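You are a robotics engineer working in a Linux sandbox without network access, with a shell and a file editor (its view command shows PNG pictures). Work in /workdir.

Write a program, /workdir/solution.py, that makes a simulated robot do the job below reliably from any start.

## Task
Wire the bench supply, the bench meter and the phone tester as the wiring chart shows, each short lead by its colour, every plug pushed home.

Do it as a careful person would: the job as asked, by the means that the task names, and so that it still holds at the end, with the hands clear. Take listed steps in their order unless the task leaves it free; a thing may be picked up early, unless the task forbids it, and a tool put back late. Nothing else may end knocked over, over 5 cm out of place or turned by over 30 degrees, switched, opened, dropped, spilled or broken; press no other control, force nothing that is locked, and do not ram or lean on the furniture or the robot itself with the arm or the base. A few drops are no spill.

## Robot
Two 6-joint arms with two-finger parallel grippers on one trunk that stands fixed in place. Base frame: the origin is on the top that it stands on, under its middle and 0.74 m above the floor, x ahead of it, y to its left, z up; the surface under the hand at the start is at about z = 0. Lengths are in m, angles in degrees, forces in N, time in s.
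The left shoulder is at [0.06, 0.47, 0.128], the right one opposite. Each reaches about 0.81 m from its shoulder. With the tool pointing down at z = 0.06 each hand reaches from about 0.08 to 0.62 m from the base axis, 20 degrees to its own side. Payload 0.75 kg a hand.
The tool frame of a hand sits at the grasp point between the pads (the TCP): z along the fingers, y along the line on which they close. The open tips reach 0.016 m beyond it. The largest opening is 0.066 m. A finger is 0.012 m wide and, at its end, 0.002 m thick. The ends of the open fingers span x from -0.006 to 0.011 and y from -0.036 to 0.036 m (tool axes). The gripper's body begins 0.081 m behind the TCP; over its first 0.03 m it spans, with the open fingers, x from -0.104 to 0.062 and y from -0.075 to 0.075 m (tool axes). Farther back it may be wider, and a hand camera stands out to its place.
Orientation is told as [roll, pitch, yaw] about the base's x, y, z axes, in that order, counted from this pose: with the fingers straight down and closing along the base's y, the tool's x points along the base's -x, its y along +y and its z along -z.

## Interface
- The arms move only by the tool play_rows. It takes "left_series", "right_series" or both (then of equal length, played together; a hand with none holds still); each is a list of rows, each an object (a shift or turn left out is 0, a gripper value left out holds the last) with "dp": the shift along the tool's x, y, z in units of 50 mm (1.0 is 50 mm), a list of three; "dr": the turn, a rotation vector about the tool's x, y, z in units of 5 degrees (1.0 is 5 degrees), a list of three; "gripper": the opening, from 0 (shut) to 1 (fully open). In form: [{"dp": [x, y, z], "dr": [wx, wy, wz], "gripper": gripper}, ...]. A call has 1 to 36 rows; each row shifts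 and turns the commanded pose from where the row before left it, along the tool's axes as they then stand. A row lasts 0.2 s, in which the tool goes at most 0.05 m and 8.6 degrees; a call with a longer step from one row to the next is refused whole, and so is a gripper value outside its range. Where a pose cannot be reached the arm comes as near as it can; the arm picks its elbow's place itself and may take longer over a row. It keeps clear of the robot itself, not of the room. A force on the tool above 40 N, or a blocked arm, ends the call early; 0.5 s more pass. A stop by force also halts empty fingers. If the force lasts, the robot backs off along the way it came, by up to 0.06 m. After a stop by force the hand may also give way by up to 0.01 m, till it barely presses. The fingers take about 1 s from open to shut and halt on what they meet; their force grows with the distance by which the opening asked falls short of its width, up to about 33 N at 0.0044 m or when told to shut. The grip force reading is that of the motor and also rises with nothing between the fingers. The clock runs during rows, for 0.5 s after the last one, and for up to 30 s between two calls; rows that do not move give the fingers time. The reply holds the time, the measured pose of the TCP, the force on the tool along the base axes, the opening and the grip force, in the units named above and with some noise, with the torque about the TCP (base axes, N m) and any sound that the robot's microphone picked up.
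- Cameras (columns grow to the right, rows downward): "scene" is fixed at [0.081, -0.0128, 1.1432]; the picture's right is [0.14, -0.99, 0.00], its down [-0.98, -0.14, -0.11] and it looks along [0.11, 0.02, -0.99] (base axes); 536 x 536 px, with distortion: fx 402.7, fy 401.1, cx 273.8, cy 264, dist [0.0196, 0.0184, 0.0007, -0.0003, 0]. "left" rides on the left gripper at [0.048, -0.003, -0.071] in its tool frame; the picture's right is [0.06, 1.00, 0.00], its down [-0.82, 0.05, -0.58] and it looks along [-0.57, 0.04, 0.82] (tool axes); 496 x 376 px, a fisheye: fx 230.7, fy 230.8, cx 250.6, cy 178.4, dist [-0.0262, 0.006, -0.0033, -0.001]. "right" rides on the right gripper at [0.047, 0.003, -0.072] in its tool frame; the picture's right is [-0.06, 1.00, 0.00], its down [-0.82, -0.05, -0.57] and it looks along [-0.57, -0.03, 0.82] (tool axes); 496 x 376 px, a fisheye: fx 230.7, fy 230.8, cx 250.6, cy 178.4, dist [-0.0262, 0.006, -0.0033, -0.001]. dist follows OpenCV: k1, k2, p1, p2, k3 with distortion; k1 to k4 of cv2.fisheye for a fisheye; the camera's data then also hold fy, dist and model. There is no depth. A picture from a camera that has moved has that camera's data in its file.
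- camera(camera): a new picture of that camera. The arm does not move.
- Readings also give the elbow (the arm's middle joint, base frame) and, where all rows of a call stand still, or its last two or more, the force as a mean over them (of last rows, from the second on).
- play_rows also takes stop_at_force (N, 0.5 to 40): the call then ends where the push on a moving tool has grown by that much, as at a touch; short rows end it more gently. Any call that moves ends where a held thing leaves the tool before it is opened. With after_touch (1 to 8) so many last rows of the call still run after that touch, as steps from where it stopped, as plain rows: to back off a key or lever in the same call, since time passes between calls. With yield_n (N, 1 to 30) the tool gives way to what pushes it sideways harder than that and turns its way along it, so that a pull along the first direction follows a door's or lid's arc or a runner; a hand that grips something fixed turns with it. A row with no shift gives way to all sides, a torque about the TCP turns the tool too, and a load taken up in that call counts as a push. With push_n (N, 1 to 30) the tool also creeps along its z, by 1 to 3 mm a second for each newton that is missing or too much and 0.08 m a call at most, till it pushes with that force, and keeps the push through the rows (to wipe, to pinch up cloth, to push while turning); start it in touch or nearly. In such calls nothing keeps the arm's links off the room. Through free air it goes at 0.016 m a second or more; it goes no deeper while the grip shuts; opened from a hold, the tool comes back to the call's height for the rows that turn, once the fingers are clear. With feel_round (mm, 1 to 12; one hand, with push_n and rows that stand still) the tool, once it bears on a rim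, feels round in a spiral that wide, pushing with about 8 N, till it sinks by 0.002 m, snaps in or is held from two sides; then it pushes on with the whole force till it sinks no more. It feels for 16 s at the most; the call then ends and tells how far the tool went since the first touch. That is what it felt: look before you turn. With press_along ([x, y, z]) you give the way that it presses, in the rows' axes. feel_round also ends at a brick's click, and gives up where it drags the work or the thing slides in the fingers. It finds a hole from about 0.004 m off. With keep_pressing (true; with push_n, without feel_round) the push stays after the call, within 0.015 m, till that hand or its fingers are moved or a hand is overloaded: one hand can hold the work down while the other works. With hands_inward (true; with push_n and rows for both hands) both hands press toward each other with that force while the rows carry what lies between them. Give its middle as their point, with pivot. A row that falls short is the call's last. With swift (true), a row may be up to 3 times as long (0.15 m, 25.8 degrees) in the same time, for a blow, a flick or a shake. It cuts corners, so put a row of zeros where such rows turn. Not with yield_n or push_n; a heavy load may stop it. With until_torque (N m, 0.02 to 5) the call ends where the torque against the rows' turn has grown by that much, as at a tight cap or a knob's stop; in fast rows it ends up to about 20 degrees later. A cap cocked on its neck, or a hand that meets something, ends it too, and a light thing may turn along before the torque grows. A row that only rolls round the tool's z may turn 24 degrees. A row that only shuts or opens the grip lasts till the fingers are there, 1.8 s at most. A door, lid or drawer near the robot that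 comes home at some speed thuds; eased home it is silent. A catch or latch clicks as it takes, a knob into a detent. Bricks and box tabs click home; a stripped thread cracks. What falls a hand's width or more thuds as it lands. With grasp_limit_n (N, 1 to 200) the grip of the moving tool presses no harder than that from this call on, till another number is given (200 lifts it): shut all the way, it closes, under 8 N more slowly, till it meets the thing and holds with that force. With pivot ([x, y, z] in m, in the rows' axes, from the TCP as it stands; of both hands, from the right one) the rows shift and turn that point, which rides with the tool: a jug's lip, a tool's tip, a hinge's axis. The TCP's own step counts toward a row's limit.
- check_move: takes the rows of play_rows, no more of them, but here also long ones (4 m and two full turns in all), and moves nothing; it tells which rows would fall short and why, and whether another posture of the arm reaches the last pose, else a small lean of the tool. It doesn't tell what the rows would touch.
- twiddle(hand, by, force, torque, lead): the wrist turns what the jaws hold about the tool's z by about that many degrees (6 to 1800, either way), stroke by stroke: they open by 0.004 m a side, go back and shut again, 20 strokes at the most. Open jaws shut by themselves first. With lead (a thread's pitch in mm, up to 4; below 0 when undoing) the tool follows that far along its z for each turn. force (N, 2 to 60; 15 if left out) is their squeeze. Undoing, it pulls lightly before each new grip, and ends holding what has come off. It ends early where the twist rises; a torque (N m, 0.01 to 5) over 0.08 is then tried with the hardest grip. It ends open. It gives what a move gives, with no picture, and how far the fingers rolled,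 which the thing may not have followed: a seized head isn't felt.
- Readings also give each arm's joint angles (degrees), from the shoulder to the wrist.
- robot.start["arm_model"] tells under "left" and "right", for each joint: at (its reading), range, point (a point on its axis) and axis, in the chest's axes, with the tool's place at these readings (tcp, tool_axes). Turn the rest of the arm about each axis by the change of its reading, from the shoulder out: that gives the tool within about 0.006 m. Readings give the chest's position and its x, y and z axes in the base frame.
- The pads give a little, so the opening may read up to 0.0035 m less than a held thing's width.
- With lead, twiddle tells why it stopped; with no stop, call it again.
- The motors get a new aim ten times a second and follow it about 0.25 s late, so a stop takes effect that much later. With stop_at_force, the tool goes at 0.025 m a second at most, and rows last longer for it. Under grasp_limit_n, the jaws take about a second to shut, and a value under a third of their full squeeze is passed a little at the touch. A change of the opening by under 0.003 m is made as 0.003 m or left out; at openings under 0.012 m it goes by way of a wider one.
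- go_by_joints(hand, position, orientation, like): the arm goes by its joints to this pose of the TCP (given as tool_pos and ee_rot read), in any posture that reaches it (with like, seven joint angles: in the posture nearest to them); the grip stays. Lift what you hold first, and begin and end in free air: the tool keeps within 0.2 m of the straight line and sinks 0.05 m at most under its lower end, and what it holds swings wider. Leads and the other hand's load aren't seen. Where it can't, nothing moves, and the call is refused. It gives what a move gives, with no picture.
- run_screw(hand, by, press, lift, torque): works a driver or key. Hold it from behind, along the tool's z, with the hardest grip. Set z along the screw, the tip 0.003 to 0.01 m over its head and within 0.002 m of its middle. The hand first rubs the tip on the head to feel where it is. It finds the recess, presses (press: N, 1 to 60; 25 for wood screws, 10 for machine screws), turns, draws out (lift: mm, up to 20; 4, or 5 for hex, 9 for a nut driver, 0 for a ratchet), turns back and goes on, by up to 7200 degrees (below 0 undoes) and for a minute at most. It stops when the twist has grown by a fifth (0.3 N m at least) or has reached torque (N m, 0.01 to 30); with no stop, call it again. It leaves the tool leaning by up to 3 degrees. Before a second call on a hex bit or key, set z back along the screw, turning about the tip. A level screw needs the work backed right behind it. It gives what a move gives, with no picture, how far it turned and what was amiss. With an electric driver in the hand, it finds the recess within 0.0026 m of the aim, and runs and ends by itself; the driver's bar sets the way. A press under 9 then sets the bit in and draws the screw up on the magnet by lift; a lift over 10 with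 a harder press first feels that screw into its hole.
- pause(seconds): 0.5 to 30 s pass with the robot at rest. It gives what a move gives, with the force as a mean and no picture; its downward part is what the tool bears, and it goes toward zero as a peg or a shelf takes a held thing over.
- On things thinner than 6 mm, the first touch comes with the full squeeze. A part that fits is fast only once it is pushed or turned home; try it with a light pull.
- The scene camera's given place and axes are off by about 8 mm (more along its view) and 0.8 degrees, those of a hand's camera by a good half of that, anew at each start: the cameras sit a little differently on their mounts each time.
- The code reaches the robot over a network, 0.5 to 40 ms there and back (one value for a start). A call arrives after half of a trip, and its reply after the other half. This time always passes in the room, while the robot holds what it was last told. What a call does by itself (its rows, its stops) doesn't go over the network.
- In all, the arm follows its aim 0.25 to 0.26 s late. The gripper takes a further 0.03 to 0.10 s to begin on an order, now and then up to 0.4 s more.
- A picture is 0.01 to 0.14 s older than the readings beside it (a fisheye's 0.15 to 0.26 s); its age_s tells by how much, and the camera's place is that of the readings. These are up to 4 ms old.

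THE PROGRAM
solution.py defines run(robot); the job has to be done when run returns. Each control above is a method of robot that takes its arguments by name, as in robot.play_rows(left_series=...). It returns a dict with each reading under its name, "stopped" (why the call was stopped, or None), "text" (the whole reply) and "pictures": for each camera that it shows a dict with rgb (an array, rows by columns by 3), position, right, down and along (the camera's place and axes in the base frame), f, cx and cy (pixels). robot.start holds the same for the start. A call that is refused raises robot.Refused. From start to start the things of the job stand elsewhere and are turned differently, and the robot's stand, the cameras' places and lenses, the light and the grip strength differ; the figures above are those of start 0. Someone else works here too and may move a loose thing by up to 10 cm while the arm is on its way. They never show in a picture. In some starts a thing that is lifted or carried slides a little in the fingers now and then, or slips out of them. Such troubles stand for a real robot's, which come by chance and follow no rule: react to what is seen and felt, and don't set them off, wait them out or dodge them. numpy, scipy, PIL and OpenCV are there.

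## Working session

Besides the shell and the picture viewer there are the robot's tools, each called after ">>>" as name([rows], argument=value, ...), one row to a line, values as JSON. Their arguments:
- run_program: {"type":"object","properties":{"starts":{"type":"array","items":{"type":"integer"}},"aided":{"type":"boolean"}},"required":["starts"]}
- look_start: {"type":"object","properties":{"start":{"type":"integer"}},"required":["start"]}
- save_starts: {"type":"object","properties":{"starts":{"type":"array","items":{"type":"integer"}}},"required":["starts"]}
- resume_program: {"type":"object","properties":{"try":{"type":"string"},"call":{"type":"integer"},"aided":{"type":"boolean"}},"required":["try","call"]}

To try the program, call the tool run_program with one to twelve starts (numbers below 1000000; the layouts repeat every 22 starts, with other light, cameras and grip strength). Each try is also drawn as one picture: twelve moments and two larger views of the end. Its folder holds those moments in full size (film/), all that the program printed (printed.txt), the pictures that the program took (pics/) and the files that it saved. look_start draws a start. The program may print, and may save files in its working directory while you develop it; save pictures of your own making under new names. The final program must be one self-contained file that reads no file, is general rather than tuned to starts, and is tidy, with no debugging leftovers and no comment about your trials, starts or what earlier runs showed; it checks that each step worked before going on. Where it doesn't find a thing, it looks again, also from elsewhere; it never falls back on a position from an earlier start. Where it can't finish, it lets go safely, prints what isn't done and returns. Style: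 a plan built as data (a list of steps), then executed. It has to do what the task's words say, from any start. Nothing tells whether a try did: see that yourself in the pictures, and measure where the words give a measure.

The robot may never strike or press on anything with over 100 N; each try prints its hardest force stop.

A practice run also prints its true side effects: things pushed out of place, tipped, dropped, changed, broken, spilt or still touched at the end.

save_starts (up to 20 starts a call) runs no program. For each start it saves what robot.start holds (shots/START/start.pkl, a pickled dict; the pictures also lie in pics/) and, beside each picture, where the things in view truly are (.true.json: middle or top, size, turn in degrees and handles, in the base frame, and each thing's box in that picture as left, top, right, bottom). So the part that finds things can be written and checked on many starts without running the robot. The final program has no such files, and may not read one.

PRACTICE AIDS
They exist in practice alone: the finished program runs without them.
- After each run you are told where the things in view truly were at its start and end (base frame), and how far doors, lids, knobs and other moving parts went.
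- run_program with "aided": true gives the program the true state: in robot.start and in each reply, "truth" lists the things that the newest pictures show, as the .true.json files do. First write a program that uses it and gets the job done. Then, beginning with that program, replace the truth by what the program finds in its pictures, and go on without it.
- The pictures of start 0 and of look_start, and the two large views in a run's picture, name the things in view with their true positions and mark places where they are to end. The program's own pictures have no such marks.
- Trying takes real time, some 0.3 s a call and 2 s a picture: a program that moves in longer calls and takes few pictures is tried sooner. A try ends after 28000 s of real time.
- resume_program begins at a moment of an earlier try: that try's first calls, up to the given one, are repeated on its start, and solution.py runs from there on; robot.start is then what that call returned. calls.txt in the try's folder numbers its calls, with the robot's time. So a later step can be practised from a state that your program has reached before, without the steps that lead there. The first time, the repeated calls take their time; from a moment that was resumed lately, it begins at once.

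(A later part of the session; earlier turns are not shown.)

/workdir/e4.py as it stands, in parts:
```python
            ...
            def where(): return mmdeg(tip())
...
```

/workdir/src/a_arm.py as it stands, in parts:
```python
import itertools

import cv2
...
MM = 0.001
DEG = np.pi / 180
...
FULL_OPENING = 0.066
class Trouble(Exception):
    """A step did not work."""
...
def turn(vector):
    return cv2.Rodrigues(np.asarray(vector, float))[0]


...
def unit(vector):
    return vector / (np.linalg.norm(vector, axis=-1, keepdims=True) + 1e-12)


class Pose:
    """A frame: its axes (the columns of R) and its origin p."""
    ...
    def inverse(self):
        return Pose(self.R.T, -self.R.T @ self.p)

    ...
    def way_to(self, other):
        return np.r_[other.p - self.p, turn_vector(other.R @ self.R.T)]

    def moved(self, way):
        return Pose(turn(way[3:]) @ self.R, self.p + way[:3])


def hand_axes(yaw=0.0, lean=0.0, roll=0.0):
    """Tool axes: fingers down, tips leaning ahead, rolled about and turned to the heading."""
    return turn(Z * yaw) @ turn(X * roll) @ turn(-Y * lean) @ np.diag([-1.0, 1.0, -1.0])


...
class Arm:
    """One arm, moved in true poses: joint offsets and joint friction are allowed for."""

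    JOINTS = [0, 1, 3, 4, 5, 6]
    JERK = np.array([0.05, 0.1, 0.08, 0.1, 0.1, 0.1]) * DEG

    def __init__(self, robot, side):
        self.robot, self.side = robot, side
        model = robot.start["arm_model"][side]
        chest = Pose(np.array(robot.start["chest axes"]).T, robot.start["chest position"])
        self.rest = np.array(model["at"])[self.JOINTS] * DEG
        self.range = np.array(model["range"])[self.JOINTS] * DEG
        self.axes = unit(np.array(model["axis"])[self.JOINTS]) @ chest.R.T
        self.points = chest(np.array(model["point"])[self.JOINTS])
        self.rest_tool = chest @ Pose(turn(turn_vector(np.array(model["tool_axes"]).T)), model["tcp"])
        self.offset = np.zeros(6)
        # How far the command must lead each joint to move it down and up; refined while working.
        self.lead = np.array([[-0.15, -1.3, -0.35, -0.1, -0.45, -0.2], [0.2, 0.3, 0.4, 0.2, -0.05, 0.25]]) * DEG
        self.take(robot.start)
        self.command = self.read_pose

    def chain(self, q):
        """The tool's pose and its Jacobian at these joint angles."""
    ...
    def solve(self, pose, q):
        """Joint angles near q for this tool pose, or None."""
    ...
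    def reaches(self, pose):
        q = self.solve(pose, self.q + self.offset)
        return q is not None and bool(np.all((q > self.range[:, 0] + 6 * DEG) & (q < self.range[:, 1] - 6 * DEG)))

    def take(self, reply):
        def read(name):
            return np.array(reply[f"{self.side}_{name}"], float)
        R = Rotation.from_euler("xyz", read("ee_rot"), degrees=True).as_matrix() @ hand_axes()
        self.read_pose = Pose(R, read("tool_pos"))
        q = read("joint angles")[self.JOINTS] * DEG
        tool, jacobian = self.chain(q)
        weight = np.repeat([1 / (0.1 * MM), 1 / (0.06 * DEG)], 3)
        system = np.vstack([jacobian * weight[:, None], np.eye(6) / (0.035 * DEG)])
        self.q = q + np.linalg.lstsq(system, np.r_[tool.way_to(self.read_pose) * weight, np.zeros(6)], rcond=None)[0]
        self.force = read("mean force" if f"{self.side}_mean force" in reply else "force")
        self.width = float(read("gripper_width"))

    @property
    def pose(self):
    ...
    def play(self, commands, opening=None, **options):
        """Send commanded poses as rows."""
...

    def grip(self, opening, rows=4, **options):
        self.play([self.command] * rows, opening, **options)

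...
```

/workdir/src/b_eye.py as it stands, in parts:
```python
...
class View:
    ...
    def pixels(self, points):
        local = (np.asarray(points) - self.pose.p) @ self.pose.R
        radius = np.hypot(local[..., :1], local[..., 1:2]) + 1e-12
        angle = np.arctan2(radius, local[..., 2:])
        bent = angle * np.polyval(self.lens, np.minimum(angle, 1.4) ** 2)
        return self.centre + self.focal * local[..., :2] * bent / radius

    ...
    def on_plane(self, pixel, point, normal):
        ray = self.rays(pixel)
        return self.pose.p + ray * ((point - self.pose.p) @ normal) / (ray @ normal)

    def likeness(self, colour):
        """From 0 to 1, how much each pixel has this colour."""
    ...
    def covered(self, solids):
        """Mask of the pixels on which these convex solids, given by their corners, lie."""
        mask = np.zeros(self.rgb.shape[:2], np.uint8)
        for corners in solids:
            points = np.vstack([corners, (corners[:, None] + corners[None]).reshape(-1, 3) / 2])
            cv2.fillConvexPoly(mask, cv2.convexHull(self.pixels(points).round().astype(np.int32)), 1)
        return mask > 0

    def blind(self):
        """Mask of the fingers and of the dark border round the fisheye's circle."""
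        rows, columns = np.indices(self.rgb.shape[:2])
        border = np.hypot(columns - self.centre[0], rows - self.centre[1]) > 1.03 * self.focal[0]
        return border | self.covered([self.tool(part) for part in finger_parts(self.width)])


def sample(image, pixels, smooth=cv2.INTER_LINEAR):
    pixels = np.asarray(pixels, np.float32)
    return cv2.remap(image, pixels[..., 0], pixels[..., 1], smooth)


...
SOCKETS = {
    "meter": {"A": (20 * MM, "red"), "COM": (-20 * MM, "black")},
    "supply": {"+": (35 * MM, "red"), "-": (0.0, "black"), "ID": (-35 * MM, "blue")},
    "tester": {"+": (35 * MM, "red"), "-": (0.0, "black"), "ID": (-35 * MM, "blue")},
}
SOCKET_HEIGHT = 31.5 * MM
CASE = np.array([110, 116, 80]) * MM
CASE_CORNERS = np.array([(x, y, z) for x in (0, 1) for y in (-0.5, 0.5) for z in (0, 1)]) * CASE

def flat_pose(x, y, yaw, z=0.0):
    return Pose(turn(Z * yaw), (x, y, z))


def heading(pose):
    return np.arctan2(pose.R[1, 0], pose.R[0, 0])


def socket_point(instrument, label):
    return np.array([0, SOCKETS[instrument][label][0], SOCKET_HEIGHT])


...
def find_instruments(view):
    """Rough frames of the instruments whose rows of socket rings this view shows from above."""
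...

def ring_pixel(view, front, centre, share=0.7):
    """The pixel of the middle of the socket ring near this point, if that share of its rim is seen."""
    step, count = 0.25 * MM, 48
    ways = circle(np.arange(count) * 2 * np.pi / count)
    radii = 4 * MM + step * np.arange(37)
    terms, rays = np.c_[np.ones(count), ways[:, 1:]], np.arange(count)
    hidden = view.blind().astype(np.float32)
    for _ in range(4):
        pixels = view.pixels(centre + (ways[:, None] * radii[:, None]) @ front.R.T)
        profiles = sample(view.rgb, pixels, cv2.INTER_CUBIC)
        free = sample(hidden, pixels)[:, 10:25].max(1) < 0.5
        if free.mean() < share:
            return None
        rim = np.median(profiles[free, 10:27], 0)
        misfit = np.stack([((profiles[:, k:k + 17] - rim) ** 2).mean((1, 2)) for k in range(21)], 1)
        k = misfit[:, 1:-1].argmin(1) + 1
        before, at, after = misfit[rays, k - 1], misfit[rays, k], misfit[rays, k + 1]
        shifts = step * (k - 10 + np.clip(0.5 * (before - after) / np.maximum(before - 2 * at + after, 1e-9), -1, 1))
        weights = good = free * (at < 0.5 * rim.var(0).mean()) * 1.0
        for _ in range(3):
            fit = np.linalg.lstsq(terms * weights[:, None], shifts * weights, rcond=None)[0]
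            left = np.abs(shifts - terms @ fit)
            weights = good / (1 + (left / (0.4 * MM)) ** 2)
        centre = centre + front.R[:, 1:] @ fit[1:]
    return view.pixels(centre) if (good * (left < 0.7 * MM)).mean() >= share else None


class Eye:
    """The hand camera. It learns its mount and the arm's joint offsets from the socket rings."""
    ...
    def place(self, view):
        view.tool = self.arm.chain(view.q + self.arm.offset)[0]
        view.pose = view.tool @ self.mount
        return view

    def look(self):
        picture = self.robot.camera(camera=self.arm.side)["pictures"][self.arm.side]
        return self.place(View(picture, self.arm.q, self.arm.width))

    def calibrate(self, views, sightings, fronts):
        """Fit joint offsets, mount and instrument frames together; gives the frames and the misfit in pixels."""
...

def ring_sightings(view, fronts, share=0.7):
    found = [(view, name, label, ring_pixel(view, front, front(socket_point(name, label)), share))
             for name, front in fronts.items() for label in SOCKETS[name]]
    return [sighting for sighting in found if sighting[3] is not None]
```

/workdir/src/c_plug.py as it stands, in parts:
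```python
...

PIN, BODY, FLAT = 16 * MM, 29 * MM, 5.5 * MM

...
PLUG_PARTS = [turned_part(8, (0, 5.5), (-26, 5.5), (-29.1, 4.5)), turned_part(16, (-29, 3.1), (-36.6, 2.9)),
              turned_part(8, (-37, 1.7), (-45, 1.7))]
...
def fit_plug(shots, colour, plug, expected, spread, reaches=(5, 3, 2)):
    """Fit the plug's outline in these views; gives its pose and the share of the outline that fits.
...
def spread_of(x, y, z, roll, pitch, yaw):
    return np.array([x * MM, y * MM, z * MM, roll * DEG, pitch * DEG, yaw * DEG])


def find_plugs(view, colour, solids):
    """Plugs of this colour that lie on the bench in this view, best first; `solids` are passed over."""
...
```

View /workdir/runs/009_start7/film.png

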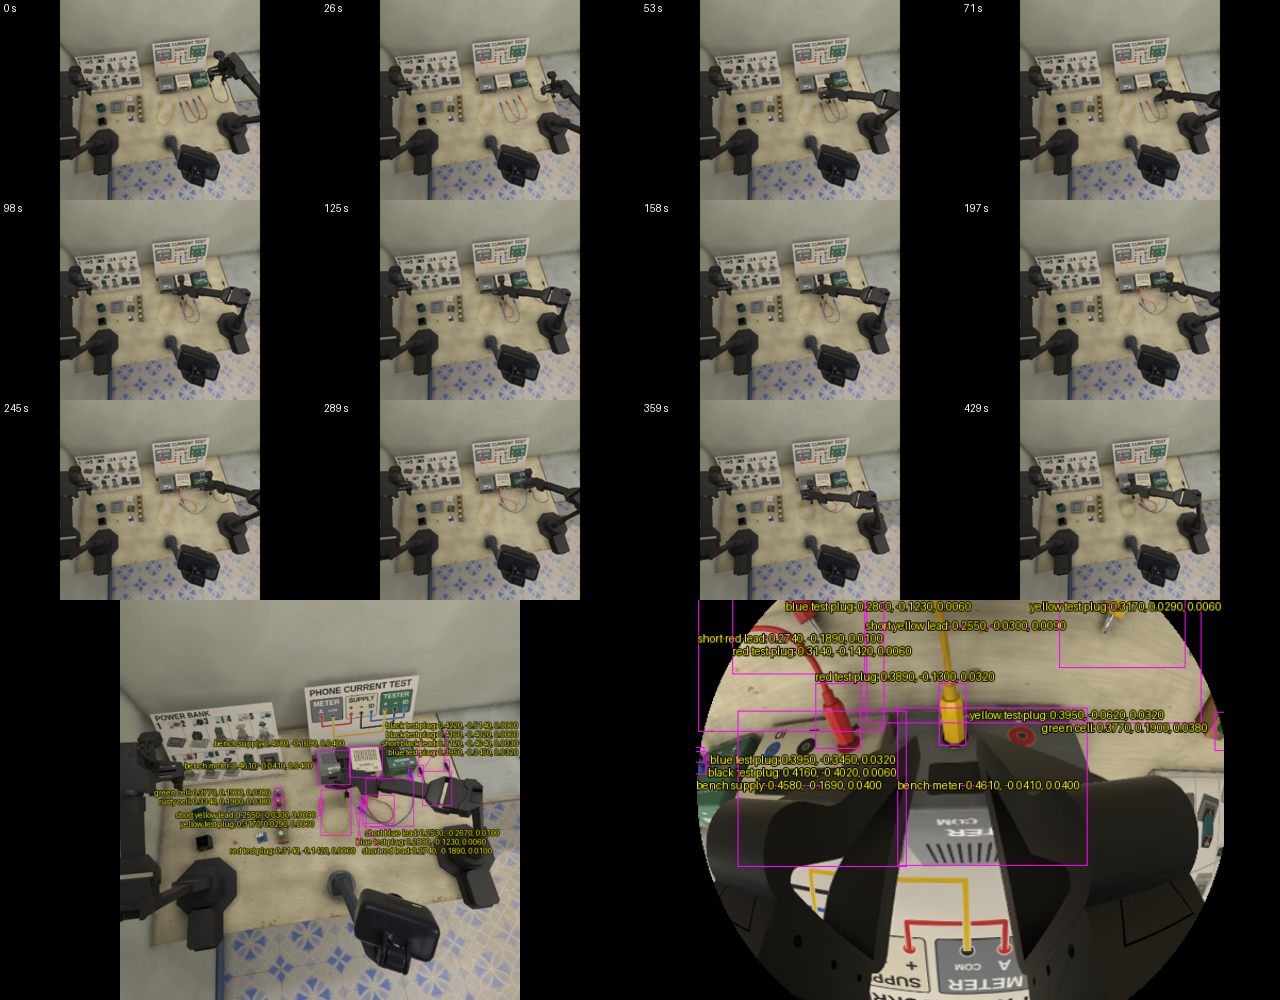

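```bash
cd /workdir
python3 - <<'E'
s=open('src/a_arm.py').read()
s=s.replace('''    JERK = np.array([0.05, 0.1, 0.08, 0.1, 0.1, 0.1]) * DEG
''','''    JERK = np.array([0.06, 0.12, 0.09, 0.12, 0.12, 0.15]) * DEG
    STIFFNESS = np.array([165, 230, 250, 70, 190, 10])
''')
a=s.index('        # How far the command must lead each joint'); b=s.index('        self.take(robot.start)')
s=s[:a]+s[b:]
s=s.replace('''        self.width = float(read("gripper_width"))
''','''        self.width = float(read("gripper_width"))
        self.heard = str(reply.get("heard") or "")
''')
a=s.index('    def grip(self')
s=s[:a]+'''    def go_by_joints(self, pose):
        """Go to a pose as the motors read it, which also makes the commanded pose known exactly."""
        angles = Rotation.from_matrix(pose.R @ hand_axes().T).as_euler("xyz", degrees=True)
        reply = self.robot.go_by_joints(hand=self.side, position=pose.p.tolist(), orientation=angles.tolist())
        self.take(reply)
        self.command = self.read_pose if reply["stopped"] else pose

    def grip(self, opening):
        self.play([self.command] * 5, opening)

    @staticmethod
    def leads(q):
        """How far the command must lead each joint to move it down, and up, against friction and sag."""
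        load = np.sin(q[1])
        return np.array([[-0.2, -1.76 - 1.55 * load, -0.8, -0.15, -0.24, -0.15],
                         [0.12, -0.02 - 0.65 * load, 0.0, 0.16, 0.2, 0.1]]) * DEG

    def lag(self):
        aim = self.solve(self.command, self.q)
        return np.zeros(6) if aim is None else aim - self.q

    def move(self, *poses, speed=0.15, opening=None):
        """Go along straight lines through these poses, easing into the last."""
        at, q, commands = self.pose, self.q + self.offset, []
        lead = self.lag()
        for pose in poses:
            way = at.way_to(pose)
            count = int(max(np.linalg.norm(way[:3]) / (0.2 * speed), np.linalg.norm(way[3:]) / (7 * DEG))) + 1
            shares = np.arange(1, count + 1) / count
            if pose is poses[-1]:
                shares = np.r_[shares[:-1], 1 - 0.4 / count, 1 - 0.1 / count, 1, 1]
            for share in shares:
                q_next = self.solve(at.moved(way * share), q)
                if q_next is None:
                    raise Trouble("a pose is out of reach")
                lead = np.clip(np.clip(lead, *self.leads(q)) + 8 * (q_next - q), *self.leads(q_next))
                q = q_next
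                commands.append(self.chain(q - self.offset + lead)[0])
            at = pose
        self.play(commands, opening)

    def settle(self, pose, point=(0, 0, 0), within=(0.6, 0.6, 0.6), tries=6):
        """Nudge the joints till this point of the tool is within so many mm of its place in the given pose."""
        extra, scale = np.zeros(6), np.r_[np.array(within) * MM, [1.6 * DEG] * 3]
        for _ in range(tries):
            tool, jacobian = self.chain(self.q + self.offset)
            miss = np.r_[pose(point) - tool(point), tool.way_to(pose)[3:]] / scale
            if np.abs(miss).max() < 1:
                return
            jacobian[:3] += np.cross(jacobian[3:].T, tool(point) - tool.p).T
            step = self.best_nudge(jacobian / scale[:, None], miss)
            before, lag, (down, up) = self.q, self.lag(), self.leads(self.q)
            lead = (down + up) / 2 + 0.45 * np.sign(step) * (up - down) + extra
            lead = np.where(step == 0, np.clip(lag, lead - 0.3 * (up - down), lead + 0.3 * (up - down)), lead)
            self.play([self.chain(before + lag + share * (step + lead - lag))[0] for share in (0.6, 0.9, 1)])
            extra += 0.6 * np.clip(before + step - self.q, -0.3 * DEG, 0.3 * DEG)

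    def best_nudge(self, jacobian, miss):
        """A joint step against this miss; since each joint slips in jerks, only the worthwhile ones move."""
        jerks, options = self.JERK * np.linalg.norm(jacobian, axis=0), []
        for chosen in itertools.product((0, 1), repeat=6):
            if any(chosen):
                step = np.linalg.lstsq(jacobian * chosen, miss, rcond=None)[0] * chosen
                options.append((np.sum((jacobian @ step - miss) ** 2) + np.sum((jerks * chosen) ** 2), step))
        return min(options, key=lambda option: option[0])[1]

    def press(self, pose, point, force, wiggle=0.0):
        """Lean on the soft joints so that, in this pose, this point of the tool exerts this force and no other."""
        q = self.solve(pose, self.q + self.offset)
        if q is None:
            raise Trouble("a pose is out of reach")
        tool, jacobian = self.chain(q)
        down, up = self.leads(q)
        going = np.clip(np.linalg.solve(jacobian, np.r_[unit(force), 0, 0, 0]), -1, 1)
        aim = q - self.offset + (down + up + going * (up - down)) / 2
        aim += jacobian.T @ np.r_[force, np.cross(tool(point) - tool.p, force)] / self.STIFFNESS
        phases = np.linspace(0, 2 * np.pi, 13) if wiggle else [0]
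        sways = [wiggle * np.array([0.1 * np.sin(2 * phase), 0, 0, 0, 0, np.sin(phase)]) for phase in phases]
        commands = [self.chain(aim + sway)[0] for sway in sways]
        self.play([self.command.moved(self.command.way_to(commands[0]) / 2)] + commands + commands[-1:] * 2)
'''
open('src/a_arm.py','w').write(s)

s=open('src/b_eye.py').read()
s=s.replace('''def ring_pixel(view, front, centre, share=0.7):
    """The pixel of the middle of the socket ring near this point, if that share of its rim is seen."""''','''def ring_pixel(view, socket, share=0.7, solids=()):
    """The pixel of the middle of the ring near this socket frame, if that share of its rim is seen."""''')
s=s.replace('''    hidden = view.blind().astype(np.float32)
''','''    hidden, centre = (view.blind() | view.covered(solids)).astype(np.float32), socket.p
''')
s=s.replace('@ front.R.T)','@ socket.R.T)').replace('centre + front.R[:, 1:]','centre + socket.R[:, 1:]')
s=s.replace('''def ring_sightings(view, fronts, share=0.7):
    found = [(view, name, label, ring_pixel(view, front, front(socket_point(name, label)), share))''','''def ring_sightings(view, fronts):
    found = [(view, name, label, ring_pixel(view, front @ Pose(p=socket_point(name, label))))''')
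open('src/b_eye.py','w').write(s)

s=open('src/c_plug.py').read()
s+='''

def plug_solids(plug):
    return [plug(part) for part in PLUG_PARTS]


def clutter(view, colours, solids=()):
    """From 0 to 1, how much each pixel outside these solids looks like a lead of these colours."""
    passed_over = ndimage.binary_dilation(view.blind() | view.covered(solids), iterations=3)
    return (np.max([view.likeness(colour) for colour in colours], 0) * ~passed_over).astype(np.float32)


def trace_wire(view, colour, plug):
    """Frames along the wire behind this plug, each with its x towards the plug."""
    like, frames = clutter(view, [colour]), []
    frame = flat_pose(*plug(-40 * MM * X)[:2], heading(plug), WIRE)
    stretch = -np.arange(1, 13)[:, None] * MM * X
    for _ in range(18):
        options = [frame @ flat_pose(0, 0, bend) for bend in np.arange(-30, 31, 3) * DEG]
        scores = sample(like, view.pixels([option(stretch) for option in options])).mean(1)
        if scores.max() < 0.3:
            break
        frame = options[ndimage.gaussian_filter1d(scores, 2).argmax()] @ Pose(p=-7 * MM * X)
        frames.append(frame)
    return frames[1:]
'''
s=s.replace('PIN, BODY, FLAT = 16 * MM, 29 * MM, 5.5 * MM','PIN, BODY, FLAT, WIRE = 16 * MM, 29 * MM, 5.5 * MM, 1.7 * MM')
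open('src/c_plug.py','w').write(s)
E
cat > src/d_job.py <<'E'


# ---------------------------------------------------------------- the hand

LEAN = 20 * DEG
GRIP_POINT = np.array([3, 0, 11]) * MM
LOWEST_TIP = np.array([8.5, 0, 15.5]) * MM


def lattice(xs, ys, zs):
    return np.array(list(itertools.product(xs, ys, zs)), float)


def hand_points(opening):
    """Points on the outside of fingers, camera and gripper body, in tool axes."""
    half = opening / 2 / MM
    cuts = np.array([(-81, -40, 40, 42), (-58, -30, 26, 32), (-44, -25, 26, 28), (-38, -23, 19, 27), (16, -3, 9, 2.5)])
    points = [lattice(np.linspace(-104, 62, 16), np.linspace(-75, 75, 15), [-81]),
              lattice([35, 55, 75], [-25, 0, 25], [-64, -85, -110])]
    for z in np.linspace(-81, 16, 18):
        front, rear, outer = (np.interp(z, cuts[:, 0], column) for column in cuts.T[1:])
        points.append(lattice(np.linspace(front, rear, 6), np.linspace(-1, 1, 5) * (half + outer), [z]))
    return np.vstack(points) * MM


def hand_over(point, yaw, height, lean=LEAN):
    """The tool's pose with the pads over this point and the fingertips at this height."""
    R = hand_axes(yaw, lean)
    x, y, _ = point - R @ GRIP_POINT
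    return Pose(R, (x, y, height - R[2] @ LOWEST_TIP))


def levelled(pose, z):
    return flat_pose(*pose.p[:2], heading(pose), z)


def between_pads(held):
    """A plug's pose in tool axes, squared and centred as the shut pads leave it."""
    return Pose(hand_axes(0, np.arctan2(held.R[2, 0], -held.R[0, 0])).T, held.p * [1, 0, 1])


def obstruction(masks, frame, opening):
    """How much stray lead all of these (view, mask) pairs show in the way of fingers that come down on this frame."""
    half = opening / 2 / MM + 2.5
    points = frame(lattice(np.arange(-7, 8, 2), np.arange(-half, half + 0.1), [2, 7, 12, 17, 22, 27]) * MM)
    return np.min([sample(mask, view.pixels(points[None])) for view, mask in masks], 0).sum()


# ---------------------------------------------------------------- the job

WIRING_CHART = {
    "red": [("meter", "A"), ("supply", "+")],
    "black": [("supply", "-"), ("tester", "-")],
    "blue": [("supply", "ID"), ("tester", "ID")],
    "yellow": [("meter", "COM"), ("tester", "+")],
}
COLOUR_AT = {socket: colour for colour, sockets in WIRING_CHART.items() for socket in sockets}
CARRY_HEIGHT = 55 * MM
SAFE_HEIGHT = 135 * MM
HOME_GAP = 2 * MM


class Job:
    def __init__(self, robot):
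        self.arm = Arm(robot, "right")
        self.eye = Eye(robot, self.arm)
        self.rest = Pose(hand_axes(), self.arm.read_pose.p)
        self.fronts = {}
        self.plugged = set()
        self.last_seen = {}
        self.held = None

    def socket_frame(self, socket):
        return self.fronts[socket[0]] @ Pose(p=socket_point(*socket))

    def solids(self):
        """The instruments and the plugs that sit in them."""
        cases = [front(CASE_CORNERS) for front in self.fronts.values()]
        return cases + [solid for socket in self.plugged for solid in plug_solids(self.socket_frame(socket))]

    # -------- getting about

    def clearance(self, pose, opening):
        """Least distance of the hand from the instruments and from the rest of the bench to their left."""
        points = hand_points(opening)
        points = pose(points if self.held is None else np.vstack([points, self.held(PIN * X)]))
        gaps = [np.abs(front.inverse()(points) - [CASE[0] / 2, 0, 0]) - [CASE[0] / 2, CASE[1] / 2, HEIGHTS[name]]
                for name, front in self.fronts.items()]
        if len(self.fronts) == len(SOCKETS):
            border = np.mean([front.p[1] for front in self.fronts.values()]) + 0.33
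            gaps.append(np.c_[border - points[:, 1], points[:, 2] - CASE[2]])
        return min((gap.max(1).min() for gap in gaps), default=np.inf)

    def feasible(self, pose, opening, margin=4 * MM):
        return self.clearance(pose, opening) > margin and self.arm.reaches(pose)

    def travel(self, goal, opening=None, speed=0.15):
        """Go to this pose: straight if that is clear, else over the instruments."""
        start = self.arm.pose
        widest, way = max(self.arm.width, opening or 0), start.way_to(goal)
        if all(self.clearance(start.moved(way * share), widest) > 8 * MM for share in np.linspace(0, 1, 25)):
            return self.arm.move(goal, opening=opening, speed=speed)
        over_start, over_goal = (pose.shifted(Z * max(0, SAFE_HEIGHT - pose.p[2])) for pose in (start, goal))
        self.arm.move(over_start, speed=0.08)
        self.arm.move(over_goal, opening=opening, speed=speed)
        self.arm.move(goal, speed=0.08)

    def look_from(self, poses, opening=FULL_OPENING):
        """A view from the first of these poses that the hand can take, or None."""
        for pose in poses:
            if self.feasible(pose, opening):
                self.travel(pose, opening)
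                self.arm.grip(opening)
                return self.eye.look()
        return None

    def look_down_on(self, x, y, height):
        """A view of the bench round this point, from as near to it as the arm gets."""
        back = unit(np.r_[self.arm.points[0][:2] - [x, y], 0])
        return self.look_from(Pose(hand_axes(), (x, y, height)).shifted(back * step) for step in np.arange(0, 0.2, 0.02))

    # -------- the instruments

    def sweep(self, names):
        """Look along the bench for these instruments; gives the views and the rings seen in them."""
        views, sightings, missing = [], [], set(names)
        for x, first in itertools.product((0.28, 0.21), (-0.31, -0.38, -0.45)):
            for y in np.arange(first, 0.05, 0.14):
                view = self.look_from([Pose(hand_axes(0, 10 * DEG), (x, y, 0.13))])
                if view is None:
                    continue
                views.append(view)
                for name, rough in reversed(find_instruments(view).items()):
                    others = [front for other, front in self.fronts.items() if other not in missing]
                    if name in missing and all(np.linalg.norm(rough.p - other.p) > 0.08 for other in others):
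                        if self.measure_front(view, name, rough, len(SOCKETS[name])):
                            missing.remove(name)
                            sightings += ring_sightings(view, {name: self.fronts[name]})
                if not missing:
                    return views, sightings
        raise Trouble("not found: " + ", ".join(sorted(missing)))

    def survey(self):
        """Find the three instruments, then view each from several sides to calibrate hand and camera."""
        self.fronts = {}
        self.arm.go_by_joints(self.rest.shifted(-0.05 * Z))
        views, sightings = self.sweep(SOCKETS)
        sides = [(0.08, 0.075, 0, 18, 0), (0.10, 0.11, -28, 5, 12), (0.09, 0.065, 28, 25, -12)]
        for number, name in enumerate(reversed(list(self.fronts))):
            for distance, height, yaw, lean, roll in sides:
                yaw *= (-1) ** number * DEG
                local = Pose(hand_axes(yaw, lean * DEG, roll * DEG), turn(Z * yaw) @ X * -distance + Z * height)
                view = self.look_from([self.fronts[name] @ local])
                if view is not None:
                    views.append(view)
                    front = find_instruments(view).get(name, self.fronts[name])
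                    if np.linalg.norm(front.p - self.fronts[name].p) < 0.06:
                        sightings += ring_sightings(view, {name: front})
            self.fronts, misfit = self.eye.calibrate(views, sightings, self.fronts)
        sightings = [sighting for view in views for sighting in ring_sightings(view, self.fronts)]
        self.fronts, misfit = self.eye.calibrate(views, sightings, self.fronts)
        dbg("survey", len(views), len(sightings), round(misfit, 2), (self.arm.offset / DEG).round(2), {n: (f.p.round(4), round(heading(f) / DEG, 1)) for n, f in self.fronts.items()})
        dbg_cal(self)
        if len(sightings) < 24 or misfit > 0.5:
            raise Trouble("the views of the sockets do not agree")

    def measure_front(self, view, name, rough, least=2):
        """Place an instrument by its socket rings in this view; tells whether enough of them were there."""
        seen = []
        for label in SOCKETS[name]:
            socket = rough @ Pose(p=socket_point(name, label))
            pixel = None if (name, label) in self.plugged else ring_pixel(view, socket)
            if pixel is None:
                pixel = ring_pixel(view, socket, 0.35, plug_solids(socket))
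            if pixel is not None:
                seen.append((SOCKETS[name][label][0], *view.on_plane(pixel, socket.p, Z)[:2]))
        if len(seen) < least:
            return False
        across, middle = np.polyfit(np.array(seen)[:, 0], np.array(seen)[:, 1:], 1)
        if abs(np.linalg.norm(across) - 1) > 0.12:
            return False
        self.fronts[name] = flat_pose(*middle, np.arctan2(-across[0], across[1]))
        return True

    def locate(self, name):
        """View an instrument's front and place it anew, since it stands loose; gives the view."""
        for shift, yaw, height in [(0, 0, 0.11), (0.012, -12, 0.10), (-0.012, 12, 0.12), (None, 0, 0.11)]:
            if shift is None:
                self.sweep([name])
            front = self.fronts[name]
            local = Pose(hand_axes(yaw * DEG, 24 * DEG), (-0.035, shift or 0, height))
            view = self.look_from((front @ local).shifted(Z * rise) for rise in (0, 0.02))
            if view is not None:
                rough = find_instruments(view).get(name, front)
                for guess in ([rough] if np.linalg.norm(rough.p - front.p) < 0.06 else []) + [front]:
                    if self.measure_front(view, name, guess) and self.measure_front(view, name, self.fronts[name]):
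                        dbg_front(self, name)
                        return view
        raise Trouble(f"the sockets of the {name} are not to be seen")

    def plug_in_socket(self, view, socket):
        """The pose of the plug that this view shows in this socket, or None."""
        frame = self.socket_frame(socket)
        fits = [fit_plug([view], COLOUR_AT[socket], frame @ Pose(p=-gap * MM * X), frame,
                         spread_of(10, 0.7, 0.15, 15, 1.5, 2)) for gap in (0, 5, 10)]
        plug, share = max(fits, key=lambda fit: fit[1])
        dbg("in socket", socket, round(share, 2), mmdeg(Pose().way_to(frame.inverse() @ plug)))
        if share < 0.55:
            self.plugged.discard(socket)
            return None
        self.plugged.add(socket)
        return plug

    # -------- finding and picking up a plug

    def lookouts(self):
        """Points of the bench before and beside the instruments from over which to look for leads."""
        x, y, _ = np.mean([front.p for front in self.fronts.values()], 0)
        return [(x + ahead, y + aside) for ahead in (-0.11, -0.2, -0.02) for aside in (0.18, 0.03, -0.12, -0.27)]

    def find_leads(self):
        """Note where the leads lie."""
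        found = {colour: [] for colour in WIRING_CHART}
        for x, y in self.lookouts():
            view = self.look_down_on(x, y, 0.17)
            for colour, places in found.items():
                for plug in find_plugs(view, colour, self.solids()) if view else []:
                    if all(np.linalg.norm(plug.p - place) > 0.04 for place in places):
                        places.append(plug.p)
            if all(len(places) >= 2 for places in found.values()):
                break
        dbg("leads", {c: np.round(p, 3)[..., :2].tolist() for c, p in found.items()})
        self.last_seen = {colour: places for colour, places in found.items() if places}

    def search(self, colour, side):
        """Yield the loose plugs of this colour, view by view, those on this side (1 is left) first."""
        spots = self.lookouts()
        if self.last_seen.get(colour):
            middle = np.mean(self.last_seen[colour], 0)[:2]
            spots = [middle] + sorted(spots, key=lambda spot: np.linalg.norm(spot - middle))
        for height, (x, y) in itertools.product((0.15, 0.12), spots):
            view = self.look_down_on(x, y, height)
            plugs = find_plugs(view, colour, self.solids()) if view else []
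            dbg("search", colour, [(p.p[:2].round(3).tolist(), round(heading(p) / DEG)) for p in plugs])
            yield from sorted(plugs[:2], key=lambda plug: -side * plug.p[1]) + plugs[2:]

    def examine(self, colour, rough):
        """View a plug closely from two sides; gives its pose and the views, or None if it is no plug."""
        middle, yaw = rough(-BODY / 2 * X), heading(rough)
        outward = np.arctan2(*(middle - self.arm.points[0])[1::-1])
        swing = 35 * DEG * np.sign(outward - yaw)
        first = self.look_from(hand_over(middle, angle, height) for height in (0.07, 0.105)
                               for angle in (yaw + swing, yaw - swing, outward))
        plugs = find_plugs(first, colour, self.solids()) if first else []
        plugs = [plug for plug in plugs if np.linalg.norm(plug(-BODY / 2 * X) - middle) < 0.03]
        if not plugs:
            return None
        plug = plugs[0]
        second = self.look_from((hand_over(plug(-BODY / 2 * X), heading(plug), height) for height in (0.038, 0.06)), 0.026)
        views = [first, second] if second else [first]
        plug, share = fit_plug(views, colour, plug, levelled(plug, FLAT), spread_of(5, 5, 2, 10, 5, 10), (8, 5, 3, 2))
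        dbg("examine", colour, len(views), round(share, 2), mmdeg(Pose().way_to(plug)), dbg_plug(self, colour, plug))
        return (plug, views) if share > 0.6 else None

    def choose_grip(self, colour, plug, views):
        """The hand pose and opening that take this plug with the least stray lead in the way, and how much."""
        others = [other for other in WIRING_CHART if other != colour]
        cases = self.solids()[:len(self.fronts)]
        masks = [(view, np.maximum(clutter(view, others, cases), clutter(view, [colour], cases + plug_solids(plug))))
                 for view in views]
        lean = LEAN + np.clip(np.arcsin(plug.R[2, 0]), -10 * DEG, 10 * DEG)
        options = [(np.inf, None, None)]
        for behind, (opening, aside) in itertools.product((14, 11.5, 17, 20), [(22, 0), (19, 2), (19, -2), (15.5, 0)]):
            point = plug(np.array([-behind, aside, 0]) * MM)
            pose = hand_over(point, heading(plug), max(1 * MM, point[2] - 5 * MM), lean)
            if self.feasible(pose, opening * MM, 2.5 * MM):
                stray = obstruction(masks, flat_pose(*point[:2], heading(plug)), opening * MM)
                options.append((stray + 0.3 * abs(behind - 14) + 0.2 * (22 - opening), pose, opening * MM))
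        dbg("grips", np.round([o[0] for o in options[1:]]))
        return min(options, key=lambda option: option[0])

    def grasp(self, pose, opening):
        """Come down to this pose from above and shut the fingers."""
        self.travel(pose.shifted(Z * 0.036), opening)
        self.arm.grip(opening)
        self.arm.move(pose.shifted(Z * 0.013), speed=0.04)
        self.arm.settle(pose.shifted(Z * 0.013), within=(1, 1, 2), tries=3)
        self.arm.move(pose, speed=0.03)
        self.arm.settle(pose, within=(1, 1, 0.6))
        dbg("grasp", mmdeg(pose.way_to(self.arm.pose)))
        self.arm.grip(0)

    def fetch(self, socket):
        """Pick up a loose plug for this socket, pulling it clear first where it cannot be gripped as it lies."""
        colour = COLOUR_AT[socket]
        ends = [self.socket_frame(end).p[1] for end in WIRING_CHART[colour]]
        side = np.sign(self.socket_frame(socket).p[1] - np.mean(ends))
        for pulls in range(4):
            found = next(filter(None, (self.examine(colour, rough) for rough in self.search(colour, side))), None)
            if found is None:
                raise Trouble(f"no loose {colour} plug is to be seen")
            plug, views = found
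            stray, pose, opening = self.choose_grip(colour, plug, views)
            if stray < 8 + 4 * pulls:
                break
            self.pull_clear(colour, plug)
        else:
            raise Trouble(f"the {colour} plug does not come clear")
        self.grasp(pose, opening)
        if not 9.3 * MM < self.arm.width < 11.5 * MM:
            raise Trouble(f"the fingers shut to {self.arm.width / MM:.1f} mm, which is not the plug alone")
        self.held = between_pads(self.arm.pose.inverse() @ plug)
        places = sorted(self.last_seen.get(colour, []), key=lambda place: np.linalg.norm(place - plug.p))
        self.last_seen[colour] = places[1:] or places
        # Drawn back a little, the pin comes out from under any lead that lies across it.
        raised = self.arm.pose.shifted(Z * 0.008)
        drawn = raised.shifted(Z * 0.004 - levelled(plug, 0).R[:, 0] * 0.028)
        way = [raised, drawn] if self.feasible(drawn, self.arm.width) else [raised]
        self.arm.move(*way, way[-1].shifted(Z * (CARRY_HEIGHT - way[-1](self.held.p)[2])), speed=0.05)
        self.view_held(colour)

    def view_held(self, colour):
        """Look at the plug in the fingers and note how it lies there; gives the view."""
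        view = self.eye.look()
        expected = view.tool @ self.held
        plug, share = fit_plug([view], colour, expected, expected, spread_of(1, 0.7, 0.25, 3, 1.5, 1))
        shifted = np.abs(Pose().way_to(expected.inverse() @ plug) / spread_of(1.8, 1.5, 1, 8, 3, 3)).max() > 1
        if share < 0.75 or shifted:
            pivot = Pose(p=self.held.inverse()(GRIP_POINT))
            guesses = [expected @ pivot @ Pose(turn(Y * pitch * DEG), X * slide * MM) @ pivot.inverse()
                       for pitch in (0, -12, 12) for slide in (0, -5, 5)]
            fits = [fit_plug([view], colour, guess, expected, spread_of(4, 0.7, 1.5, 3, 10, 1), (8, 5, 3, 2))
                    for guess in guesses]
            plug, share = max(fits + [(plug, share + 0.04)], key=lambda fit: fit[1])
        dbg("held", round(share, 2), shifted, mmdeg(Pose().way_to(expected.inverse() @ plug)), dbg_plug(self, colour, plug))
        if share < 0.55:
            raise Trouble(f"the {colour} plug is not seen in the fingers")
        self.held = view.tool.inverse() @ plug
        if abs(self.held.inverse()(GRIP_POINT)[2]) > 4.5 * MM or abs(np.arcsin(self.held.R[2, 0]) - LEAN) > 14 * DEG:
            raise Trouble(f"the {colour} plug has slid in the fingers")
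        return view

    def pull_clear(self, colour, plug):
        """Take the lead by its wire and lay its plug on a free spot."""
        view = self.look_down_on(*plug(-0.05 * X)[:2], 0.13)
        others = [other for other in WIRING_CHART if other != colour]
        wire = trace_wire(view, colour, plug) if view else []
        masks = [(view, clutter(view, others, self.solids()[:len(self.fronts)]))] if view else []
        opening, grips = 14 * MM, []
        for (number, frame), flip in itertools.product(enumerate(wire), (0, np.pi)):
            pose = hand_over(frame.p, heading(frame) + flip, 0, 6 * DEG)
            if self.feasible(pose, opening):
                grips.append((obstruction(masks, levelled(frame, 0), opening) + number + flip, pose, frame))
        dbg("pull", len(wire), np.round([g[0] for g in grips]))
        if not grips:
            raise Trouble(f"the {colour} lead cannot be gripped where it lies")
        _, pose, frame = min(grips, key=lambda grip: grip[0])
        goal = self.free_spot(colour, plug, pose, masks)
        self.grasp(pose, opening)
        dbg("wire width", self.arm.width, mmdeg(pose.way_to(goal)))
        if not 1 * MM < self.arm.width < 4.5 * MM:
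            raise Trouble(f"the fingers did not get the {colour} wire alone")
        drawn = pose.shifted(Z * 0.012 - frame.R[:, 0] * 0.04)
        way = [pose.shifted(Z * 0.008)] + [drawn] * self.feasible(drawn, opening)
        self.arm.move(*way, way[-1].shifted(Z * 0.035), speed=0.05)
        self.travel(goal.shifted(Z * 0.045), speed=0.06)
        self.arm.move(goal.shifted(Z * 0.004), speed=0.05)
        self.let_go()
        self.last_seen[colour] = [(goal @ pose.inverse())(plug.p)]

    def free_spot(self, colour, plug, pose, masks):
        """Where to take the hand from this pose so that the plug comes to lie clear before the instruments."""
        row = np.array([front.p for front in self.fronts.values()])
        anchors = [self.socket_frame(end).p for end in WIRING_CHART[colour] if end in self.plugged]
        middle, options = levelled(plug @ Pose(p=-BODY / 2 * X), 0), []
        view, mask = masks[0]
        masks = [(view, np.maximum(mask, 0.1 * view.blind()).astype(np.float32))]
        yaw = heading(plug) - np.clip(heading(plug), -80 * DEG, 80 * DEG)
        for x in row[:, 0].min() - np.arange(0.08, 0.21, 0.015):
            for y in np.arange(row[:, 1].min() - 0.15, row[:, 1].max() + 0.08, 0.012):
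                spot = flat_pose(x, y, yaw)
                distance = np.linalg.norm(spot.p - middle.p)
                if 0.02 < distance < 0.2 and all(np.linalg.norm(spot.p - anchor) < 0.32 for anchor in anchors):
                    stray = sum(obstruction(masks, spot @ Pose(p=X * along), 0.04) for along in (-0.015, 0, 0.015))
                    options.append((stray + 400 * distance, spot @ middle.inverse() @ pose))
        for _, goal in sorted(options, key=lambda option: option[0]):
            if self.feasible(goal, 0.022):
                return goal
        raise Trouble(f"there is no free spot for the {colour} plug")

    # -------- plugging in

    def pin_at(self, frame, depth):
        """The tool's pose that has the held plug in line with this socket frame, its pin so deep inside."""
        return frame @ Pose(p=(depth - PIN) * X) @ self.held.inverse()

    def pin_tip(self, frame):
        return (frame.inverse() @ self.arm.pose @ self.held)(PIN * X)

    def sight(self, socket, frame):
        """With the plug before a socket, see both; gives the socket's frame."""
        view = self.view_held(COLOUR_AT[socket])
        pixel = ring_pixel(view, frame, 0.4, plug_solids(view.tool @ self.held))
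        if pixel is None:
            raise Trouble("the socket is not where it was")
        point = view.on_plane(pixel, frame.p, Z)
        dbg("ring", (frame.inverse()(point) / MM).round(1))
        return Pose(frame.R, point)

    def enter(self, socket):
        """Bring the held plug to this socket and set its pin into the hole."""
        frame = self.socket_frame(socket)
        self.travel(self.pin_at(frame, -0.03).shifted(Z * (CARRY_HEIGHT - SOCKET_HEIGHT)), speed=0.08)
        self.arm.move(self.pin_at(frame, -0.018), speed=0.05)
        for aside, up in [(0, 0), (0, 0.8), (0, -0.8), (0.9, 0), (-0.9, 0), (0, 1.7), (0, -1.7), (0, 2.6), (0, -2.6)]:
            frame = self.sight(socket, frame)
            aim, tip = frame @ Pose(p=(0, aside * MM, up * MM)), self.held(PIN * X)
            if self.clearance(self.pin_at(aim, -1 * MM), self.arm.width) < 0 or not self.fits(frame):
                raise Trouble("the plug lies badly in the fingers")
            self.arm.move(self.pin_at(aim, -2.5 * MM), speed=0.025)
            for _ in range(2):
                self.arm.settle(self.pin_at(aim, -1.5 * MM), tip, (0.9, 0.35, 0.35), 8)
                dbg("settled", (self.pin_tip(frame) / MM).round(1))
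                self.arm.settle(self.pin_at(aim, 2 * MM), tip, (1.0, 0.4, 0.4), 3)
                dbg("touch", (self.pin_tip(frame) / MM).round(1))
                for force in (3, 6):
                    self.arm.press(self.arm.pose, tip, frame.R[:, 0] * force)
                    dbg("try", force, (self.pin_tip(frame) / MM).round(1))
                    if self.pin_tip(frame)[0] > 2.6 * MM:
                        return
            self.arm.move(self.pin_at(frame, -0.014), speed=0.04)
        raise Trouble("the pin does not find the hole")

    def fits(self, frame):
        """Whether the fingers stay off the instrument's front when the held plug is home."""
        points = (frame.inverse() @ self.pin_at(frame, PIN))(hand_points(self.arm.width))
        return points[points[:, 2] < CASE[2] - SOCKET_HEIGHT, 0].max() < -1 * MM

    def push_home(self, socket):
        """Push straight, ever harder and at last with a wiggle, till the plug snaps in; the case may slide to its rail."""
        line = levelled(self.arm.pose @ self.held, self.arm.pose(self.held(PIN * X))[2])
        force, stalls = 5.0, 0
        self.plugged.add(socket)
        for _ in range(70):
            before = self.arm.pose(self.held.p)
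            wiggle = min(1.5 + 0.5 * stalls, 5) * DEG if force > 13 and stalls else 0
            self.arm.press(line @ self.held.inverse(), self.held(PIN / 2 * X), line.R[:, 0] * force, wiggle)
            plug = self.arm.pose @ self.held
            way = Pose().way_to(line.inverse() @ plug)
            dbg("push", round(force, 1), round(wiggle / DEG, 1), mmdeg(Pose().way_to(self.socket_frame(socket).inverse() @ plug)), (self.arm.force @ line.R).round(), self.arm.heard)
            line = line @ flat_pose(way[0], 0.4 * way[1], 0.7 * way[5])
            advance = (plug.p - before) @ line.R[:, 0]
            stalls = stalls + 1 if advance < 0.5 * MM and force > 11 else 0
            if "snap" in self.arm.heard or stalls > 11:
                break
            if np.linalg.norm(self.arm.force) < 33:
                force = np.clip(force + np.clip(2 - advance / MM, -1.5, 2), 4, 26)
        self.arm.press(line @ self.held.inverse(), self.held.p, line.R[:, 0] * force)
        plug = self.arm.pose @ self.held
        self.fronts[socket[0]] = levelled(plug, SOCKET_HEIGHT) @ Pose(p=-socket_point(*socket))
        self.let_go()

    def regrip(self, plug):
        """Take hold of a plug that sits partly in its socket."""
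        point = plug(-15 * MM * X)
        self.grasp(hand_over(point, heading(plug), point[2] - 5.5 * MM), 20 * MM)
        if not 9.3 * MM < self.arm.width < 11.5 * MM:
            raise Trouble("the fingers missed the plug in the socket")
        self.held = between_pads(self.arm.pose.inverse() @ plug)

    def let_go(self):
        """Stop pressing, open the fingers a little and lift them clear."""
        self.arm.press(self.arm.pose, GRIP_POINT, np.zeros(3))
        self.arm.grip(max(self.arm.width, 20 * MM))
        self.held = None
        pose = self.arm.pose
        self.arm.move(pose.shifted(Z * max(0.005, 0.085 - pose.p[2]) + pose.R[:, 0] * [0.006, 0.006, 0]), speed=0.05)

    def recover(self):
        """Lay down what is held, unless it sits in a socket, and free the hand."""
        if self.held is not None:
            tips = [self.pin_tip(self.socket_frame(socket)) for socket in self.plugged]
            if not any(tip[0] > 6 * MM and abs(tip[1]) < 0.03 and abs(tip[2]) < 5 * MM for tip in tips):
                self.lay_down()
        self.let_go()

    def lay_down(self):
        pose = self.arm.pose
        nearest = min(front.p[0] for front in self.fronts.values())
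        pose = pose.shifted(X * min(0, nearest - 0.1 - pose.p[0]))
        lowest = pose(np.vstack([self.held(PLUG_PARTS[0]), self.held(PIN * X), LOWEST_TIP]))[:, 2].min()
        self.arm.move(pose, pose.shifted(Z * (2.5 * MM - lowest)), speed=0.05)

    def connect(self, socket):
        """See to it that a plug of the right colour sits home in this socket."""
        for _ in range(4):
            plug = self.plug_in_socket(self.locate(socket[0]), socket)
            if plug is None:
                self.fetch(socket)
                self.enter(socket)
            elif self.socket_frame(socket).inverse()(plug.p)[0] < -HOME_GAP:
                self.regrip(plug)
            else:
                return
            self.push_home(socket)
        raise Trouble("the plug does not go home")

    def withdraw(self):
        self.travel(self.rest, FULL_OPENING)


# ---------------------------------------------------------------- the plan

Step = collections.namedtuple("Step", "title action arguments tries")


def wiring_plan(job):
    """Each lead is plugged in, first at the end towards which it has to travel; then every plug is checked."""
    sockets = []
    for colour, ends in WIRING_CHART.items():
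        lies_at = np.mean([place[1] for place in job.last_seen.get(colour, [job.rest.p])])
        sockets += sorted(ends, key=lambda end: -abs(job.socket_frame(end).p[1] - lies_at))
    return [Step(f"{COLOUR_AT[socket]} plug home in {' '.join(socket)}", job.connect, (socket,), tries)
            for order, tries in ((sockets, 5), (sorted(sockets), 3)) for socket in order]


def execute(job, plan, faults):
    """Do the steps in turn; gives the titles of those that failed in the end, with the reasons."""
    failed = {}
    for step in plan:
        for _ in range(step.tries):
            try:
                dbg("==", step.title)
                step.action(*step.arguments)
                failed.pop(step.title, None)
                break
            except faults as trouble:
                dbg("TROUBLE", trouble)
                failed[step.title] = trouble
                for way_out in (job.recover, job.let_go):
                    with contextlib.suppress(*faults):
                        way_out()
                        break
    return failed


def run(robot):
    job, faults = Job(robot), (Trouble, robot.Refused)
    failed = execute(job, [Step("finding the instruments, and so all wiring", job.survey, (), 3)], faults)
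    if not failed:
        execute(job, [Step("finding the leads", job.find_leads, (), 2)], faults)
        failed = execute(job, wiring_plan(job), faults)
    failed.update(execute(job, [Step("hand clear", job.withdraw, (), 3)], faults))
    for title, trouble in failed.items():
        print(f"Not done: {title} ({trouble}).")
    if not failed:
        print("All four leads are wired as the chart shows, with every plug home.")
E
python3 - <<'E'
s=open('/workdir/src/a_arm.py').read()
s=s.replace('import itertools\n','import collections\nimport contextlib\nimport itertools\n',1)
open('/workdir/src/a_arm.py','w').write(s)
s=open('/workdir/src/b_eye.py').read()
s=s.replace('CASE_CORNERS =','HEIGHTS = {"meter": 80 * MM, "supply": 80 * MM, "tester": 93 * MM}\nCASE_CORNERS =')
open('/workdir/src/b_eye.py','w').write(s)
E
cat > src/dev.py <<'E'

# ---- dev
import pickle, time, traceback
np.set_printoptions(suppress=True,linewidth=200)
LOG=[]
class Rec:
    def __init__(s,robot): s._r=robot; s.start=robot.start; s.Refused=robot.Refused; LOG.append(dict(name='start',r=robot.start)); s.truth=robot.start.get('truth')
    def __getattr__(s,n):
        def f(**k):
            if len(LOG)>MAXCALLS: raise RuntimeError('too many calls')
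            r=getattr(s._r,n)(**k); LOG.append(dict(name=n,k=k,r=r))
            if n=='camera': s.truth=r.get('truth')
            if r.get('heard') not in (None,'snap'): dbg('HEARD',r['heard'])
            return r
        return f
MAXCALLS=1500
def tag(**k): LOG[-1].update(k)
def save(): pickle.dump(LOG,open('log.pkl','wb'))
_OUT=[]
def dbg(*a):
    if not _OUT: _OUT.append(open('out.txt','w'))
    print(len(LOG)-1,' '.join(' '.join(str(x) for x in a).replace('np.float64','').replace('array','').split()).replace('[ ','[').replace(' ]',']'),file=_OUT[0],flush=True)
def dbg_cal(j): tag(cal=(j.arm.offset,j.eye.given_mount.way_to(j.eye.mount),{n:(*f.p[:2],heading(f)) for n,f in j.fronts.items()}),plugged=set(j.plugged))
def mmdeg(w): return (w/np.repeat([MM,DEG],3)).round(1)
def dbg_front(j,name):
    f=j.fronts[name]; dbg_cal(j); t=[u for u in j.arm.robot.truth or [] if name in u['name']]
    dbg('front',name,(f(X*.0553)[:2]/MM).round(1),round(heading(f)/DEG,1),*([('true',t[0]['centre'][:2],t[0]['yaw']+90)] if t else []))
def dbg_plug(j,c,p):
    tag(plug=(c,p.R,p.p)); m=p(-.0105*X); t=[u for u in j.arm.robot.truth or [] if u['name']==c+' test plug']
    if not t: return ''
    u=min(t,key=lambda u:np.linalg.norm(m-u['centre'])); return 'err',((m-u['centre'])/MM).round(1),round(heading(p)/DEG-u['yaw']-90),round(np.arcsin(p.R[2,0])/DEG+90-u.get('tilt',90))
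_run=run
def run(robot):
    t=time.time()
    try: _run(Rec(robot))
    except Exception: dbg(traceback.format_exc())
    dbg('END real s',round(time.time()-t),'cpu',round(time.process_time())); save()
E
cat > mk.sh <<'E'
cd /workdir; cat src/[a-z]_*.py src/dev.py > solution.py; python3 -m py_compile solution.py
E
sh mk.sh; df -h . | tail -1; nproc
```

```text
/dev/vda        252G  1.9G   80G   3% /
2
```

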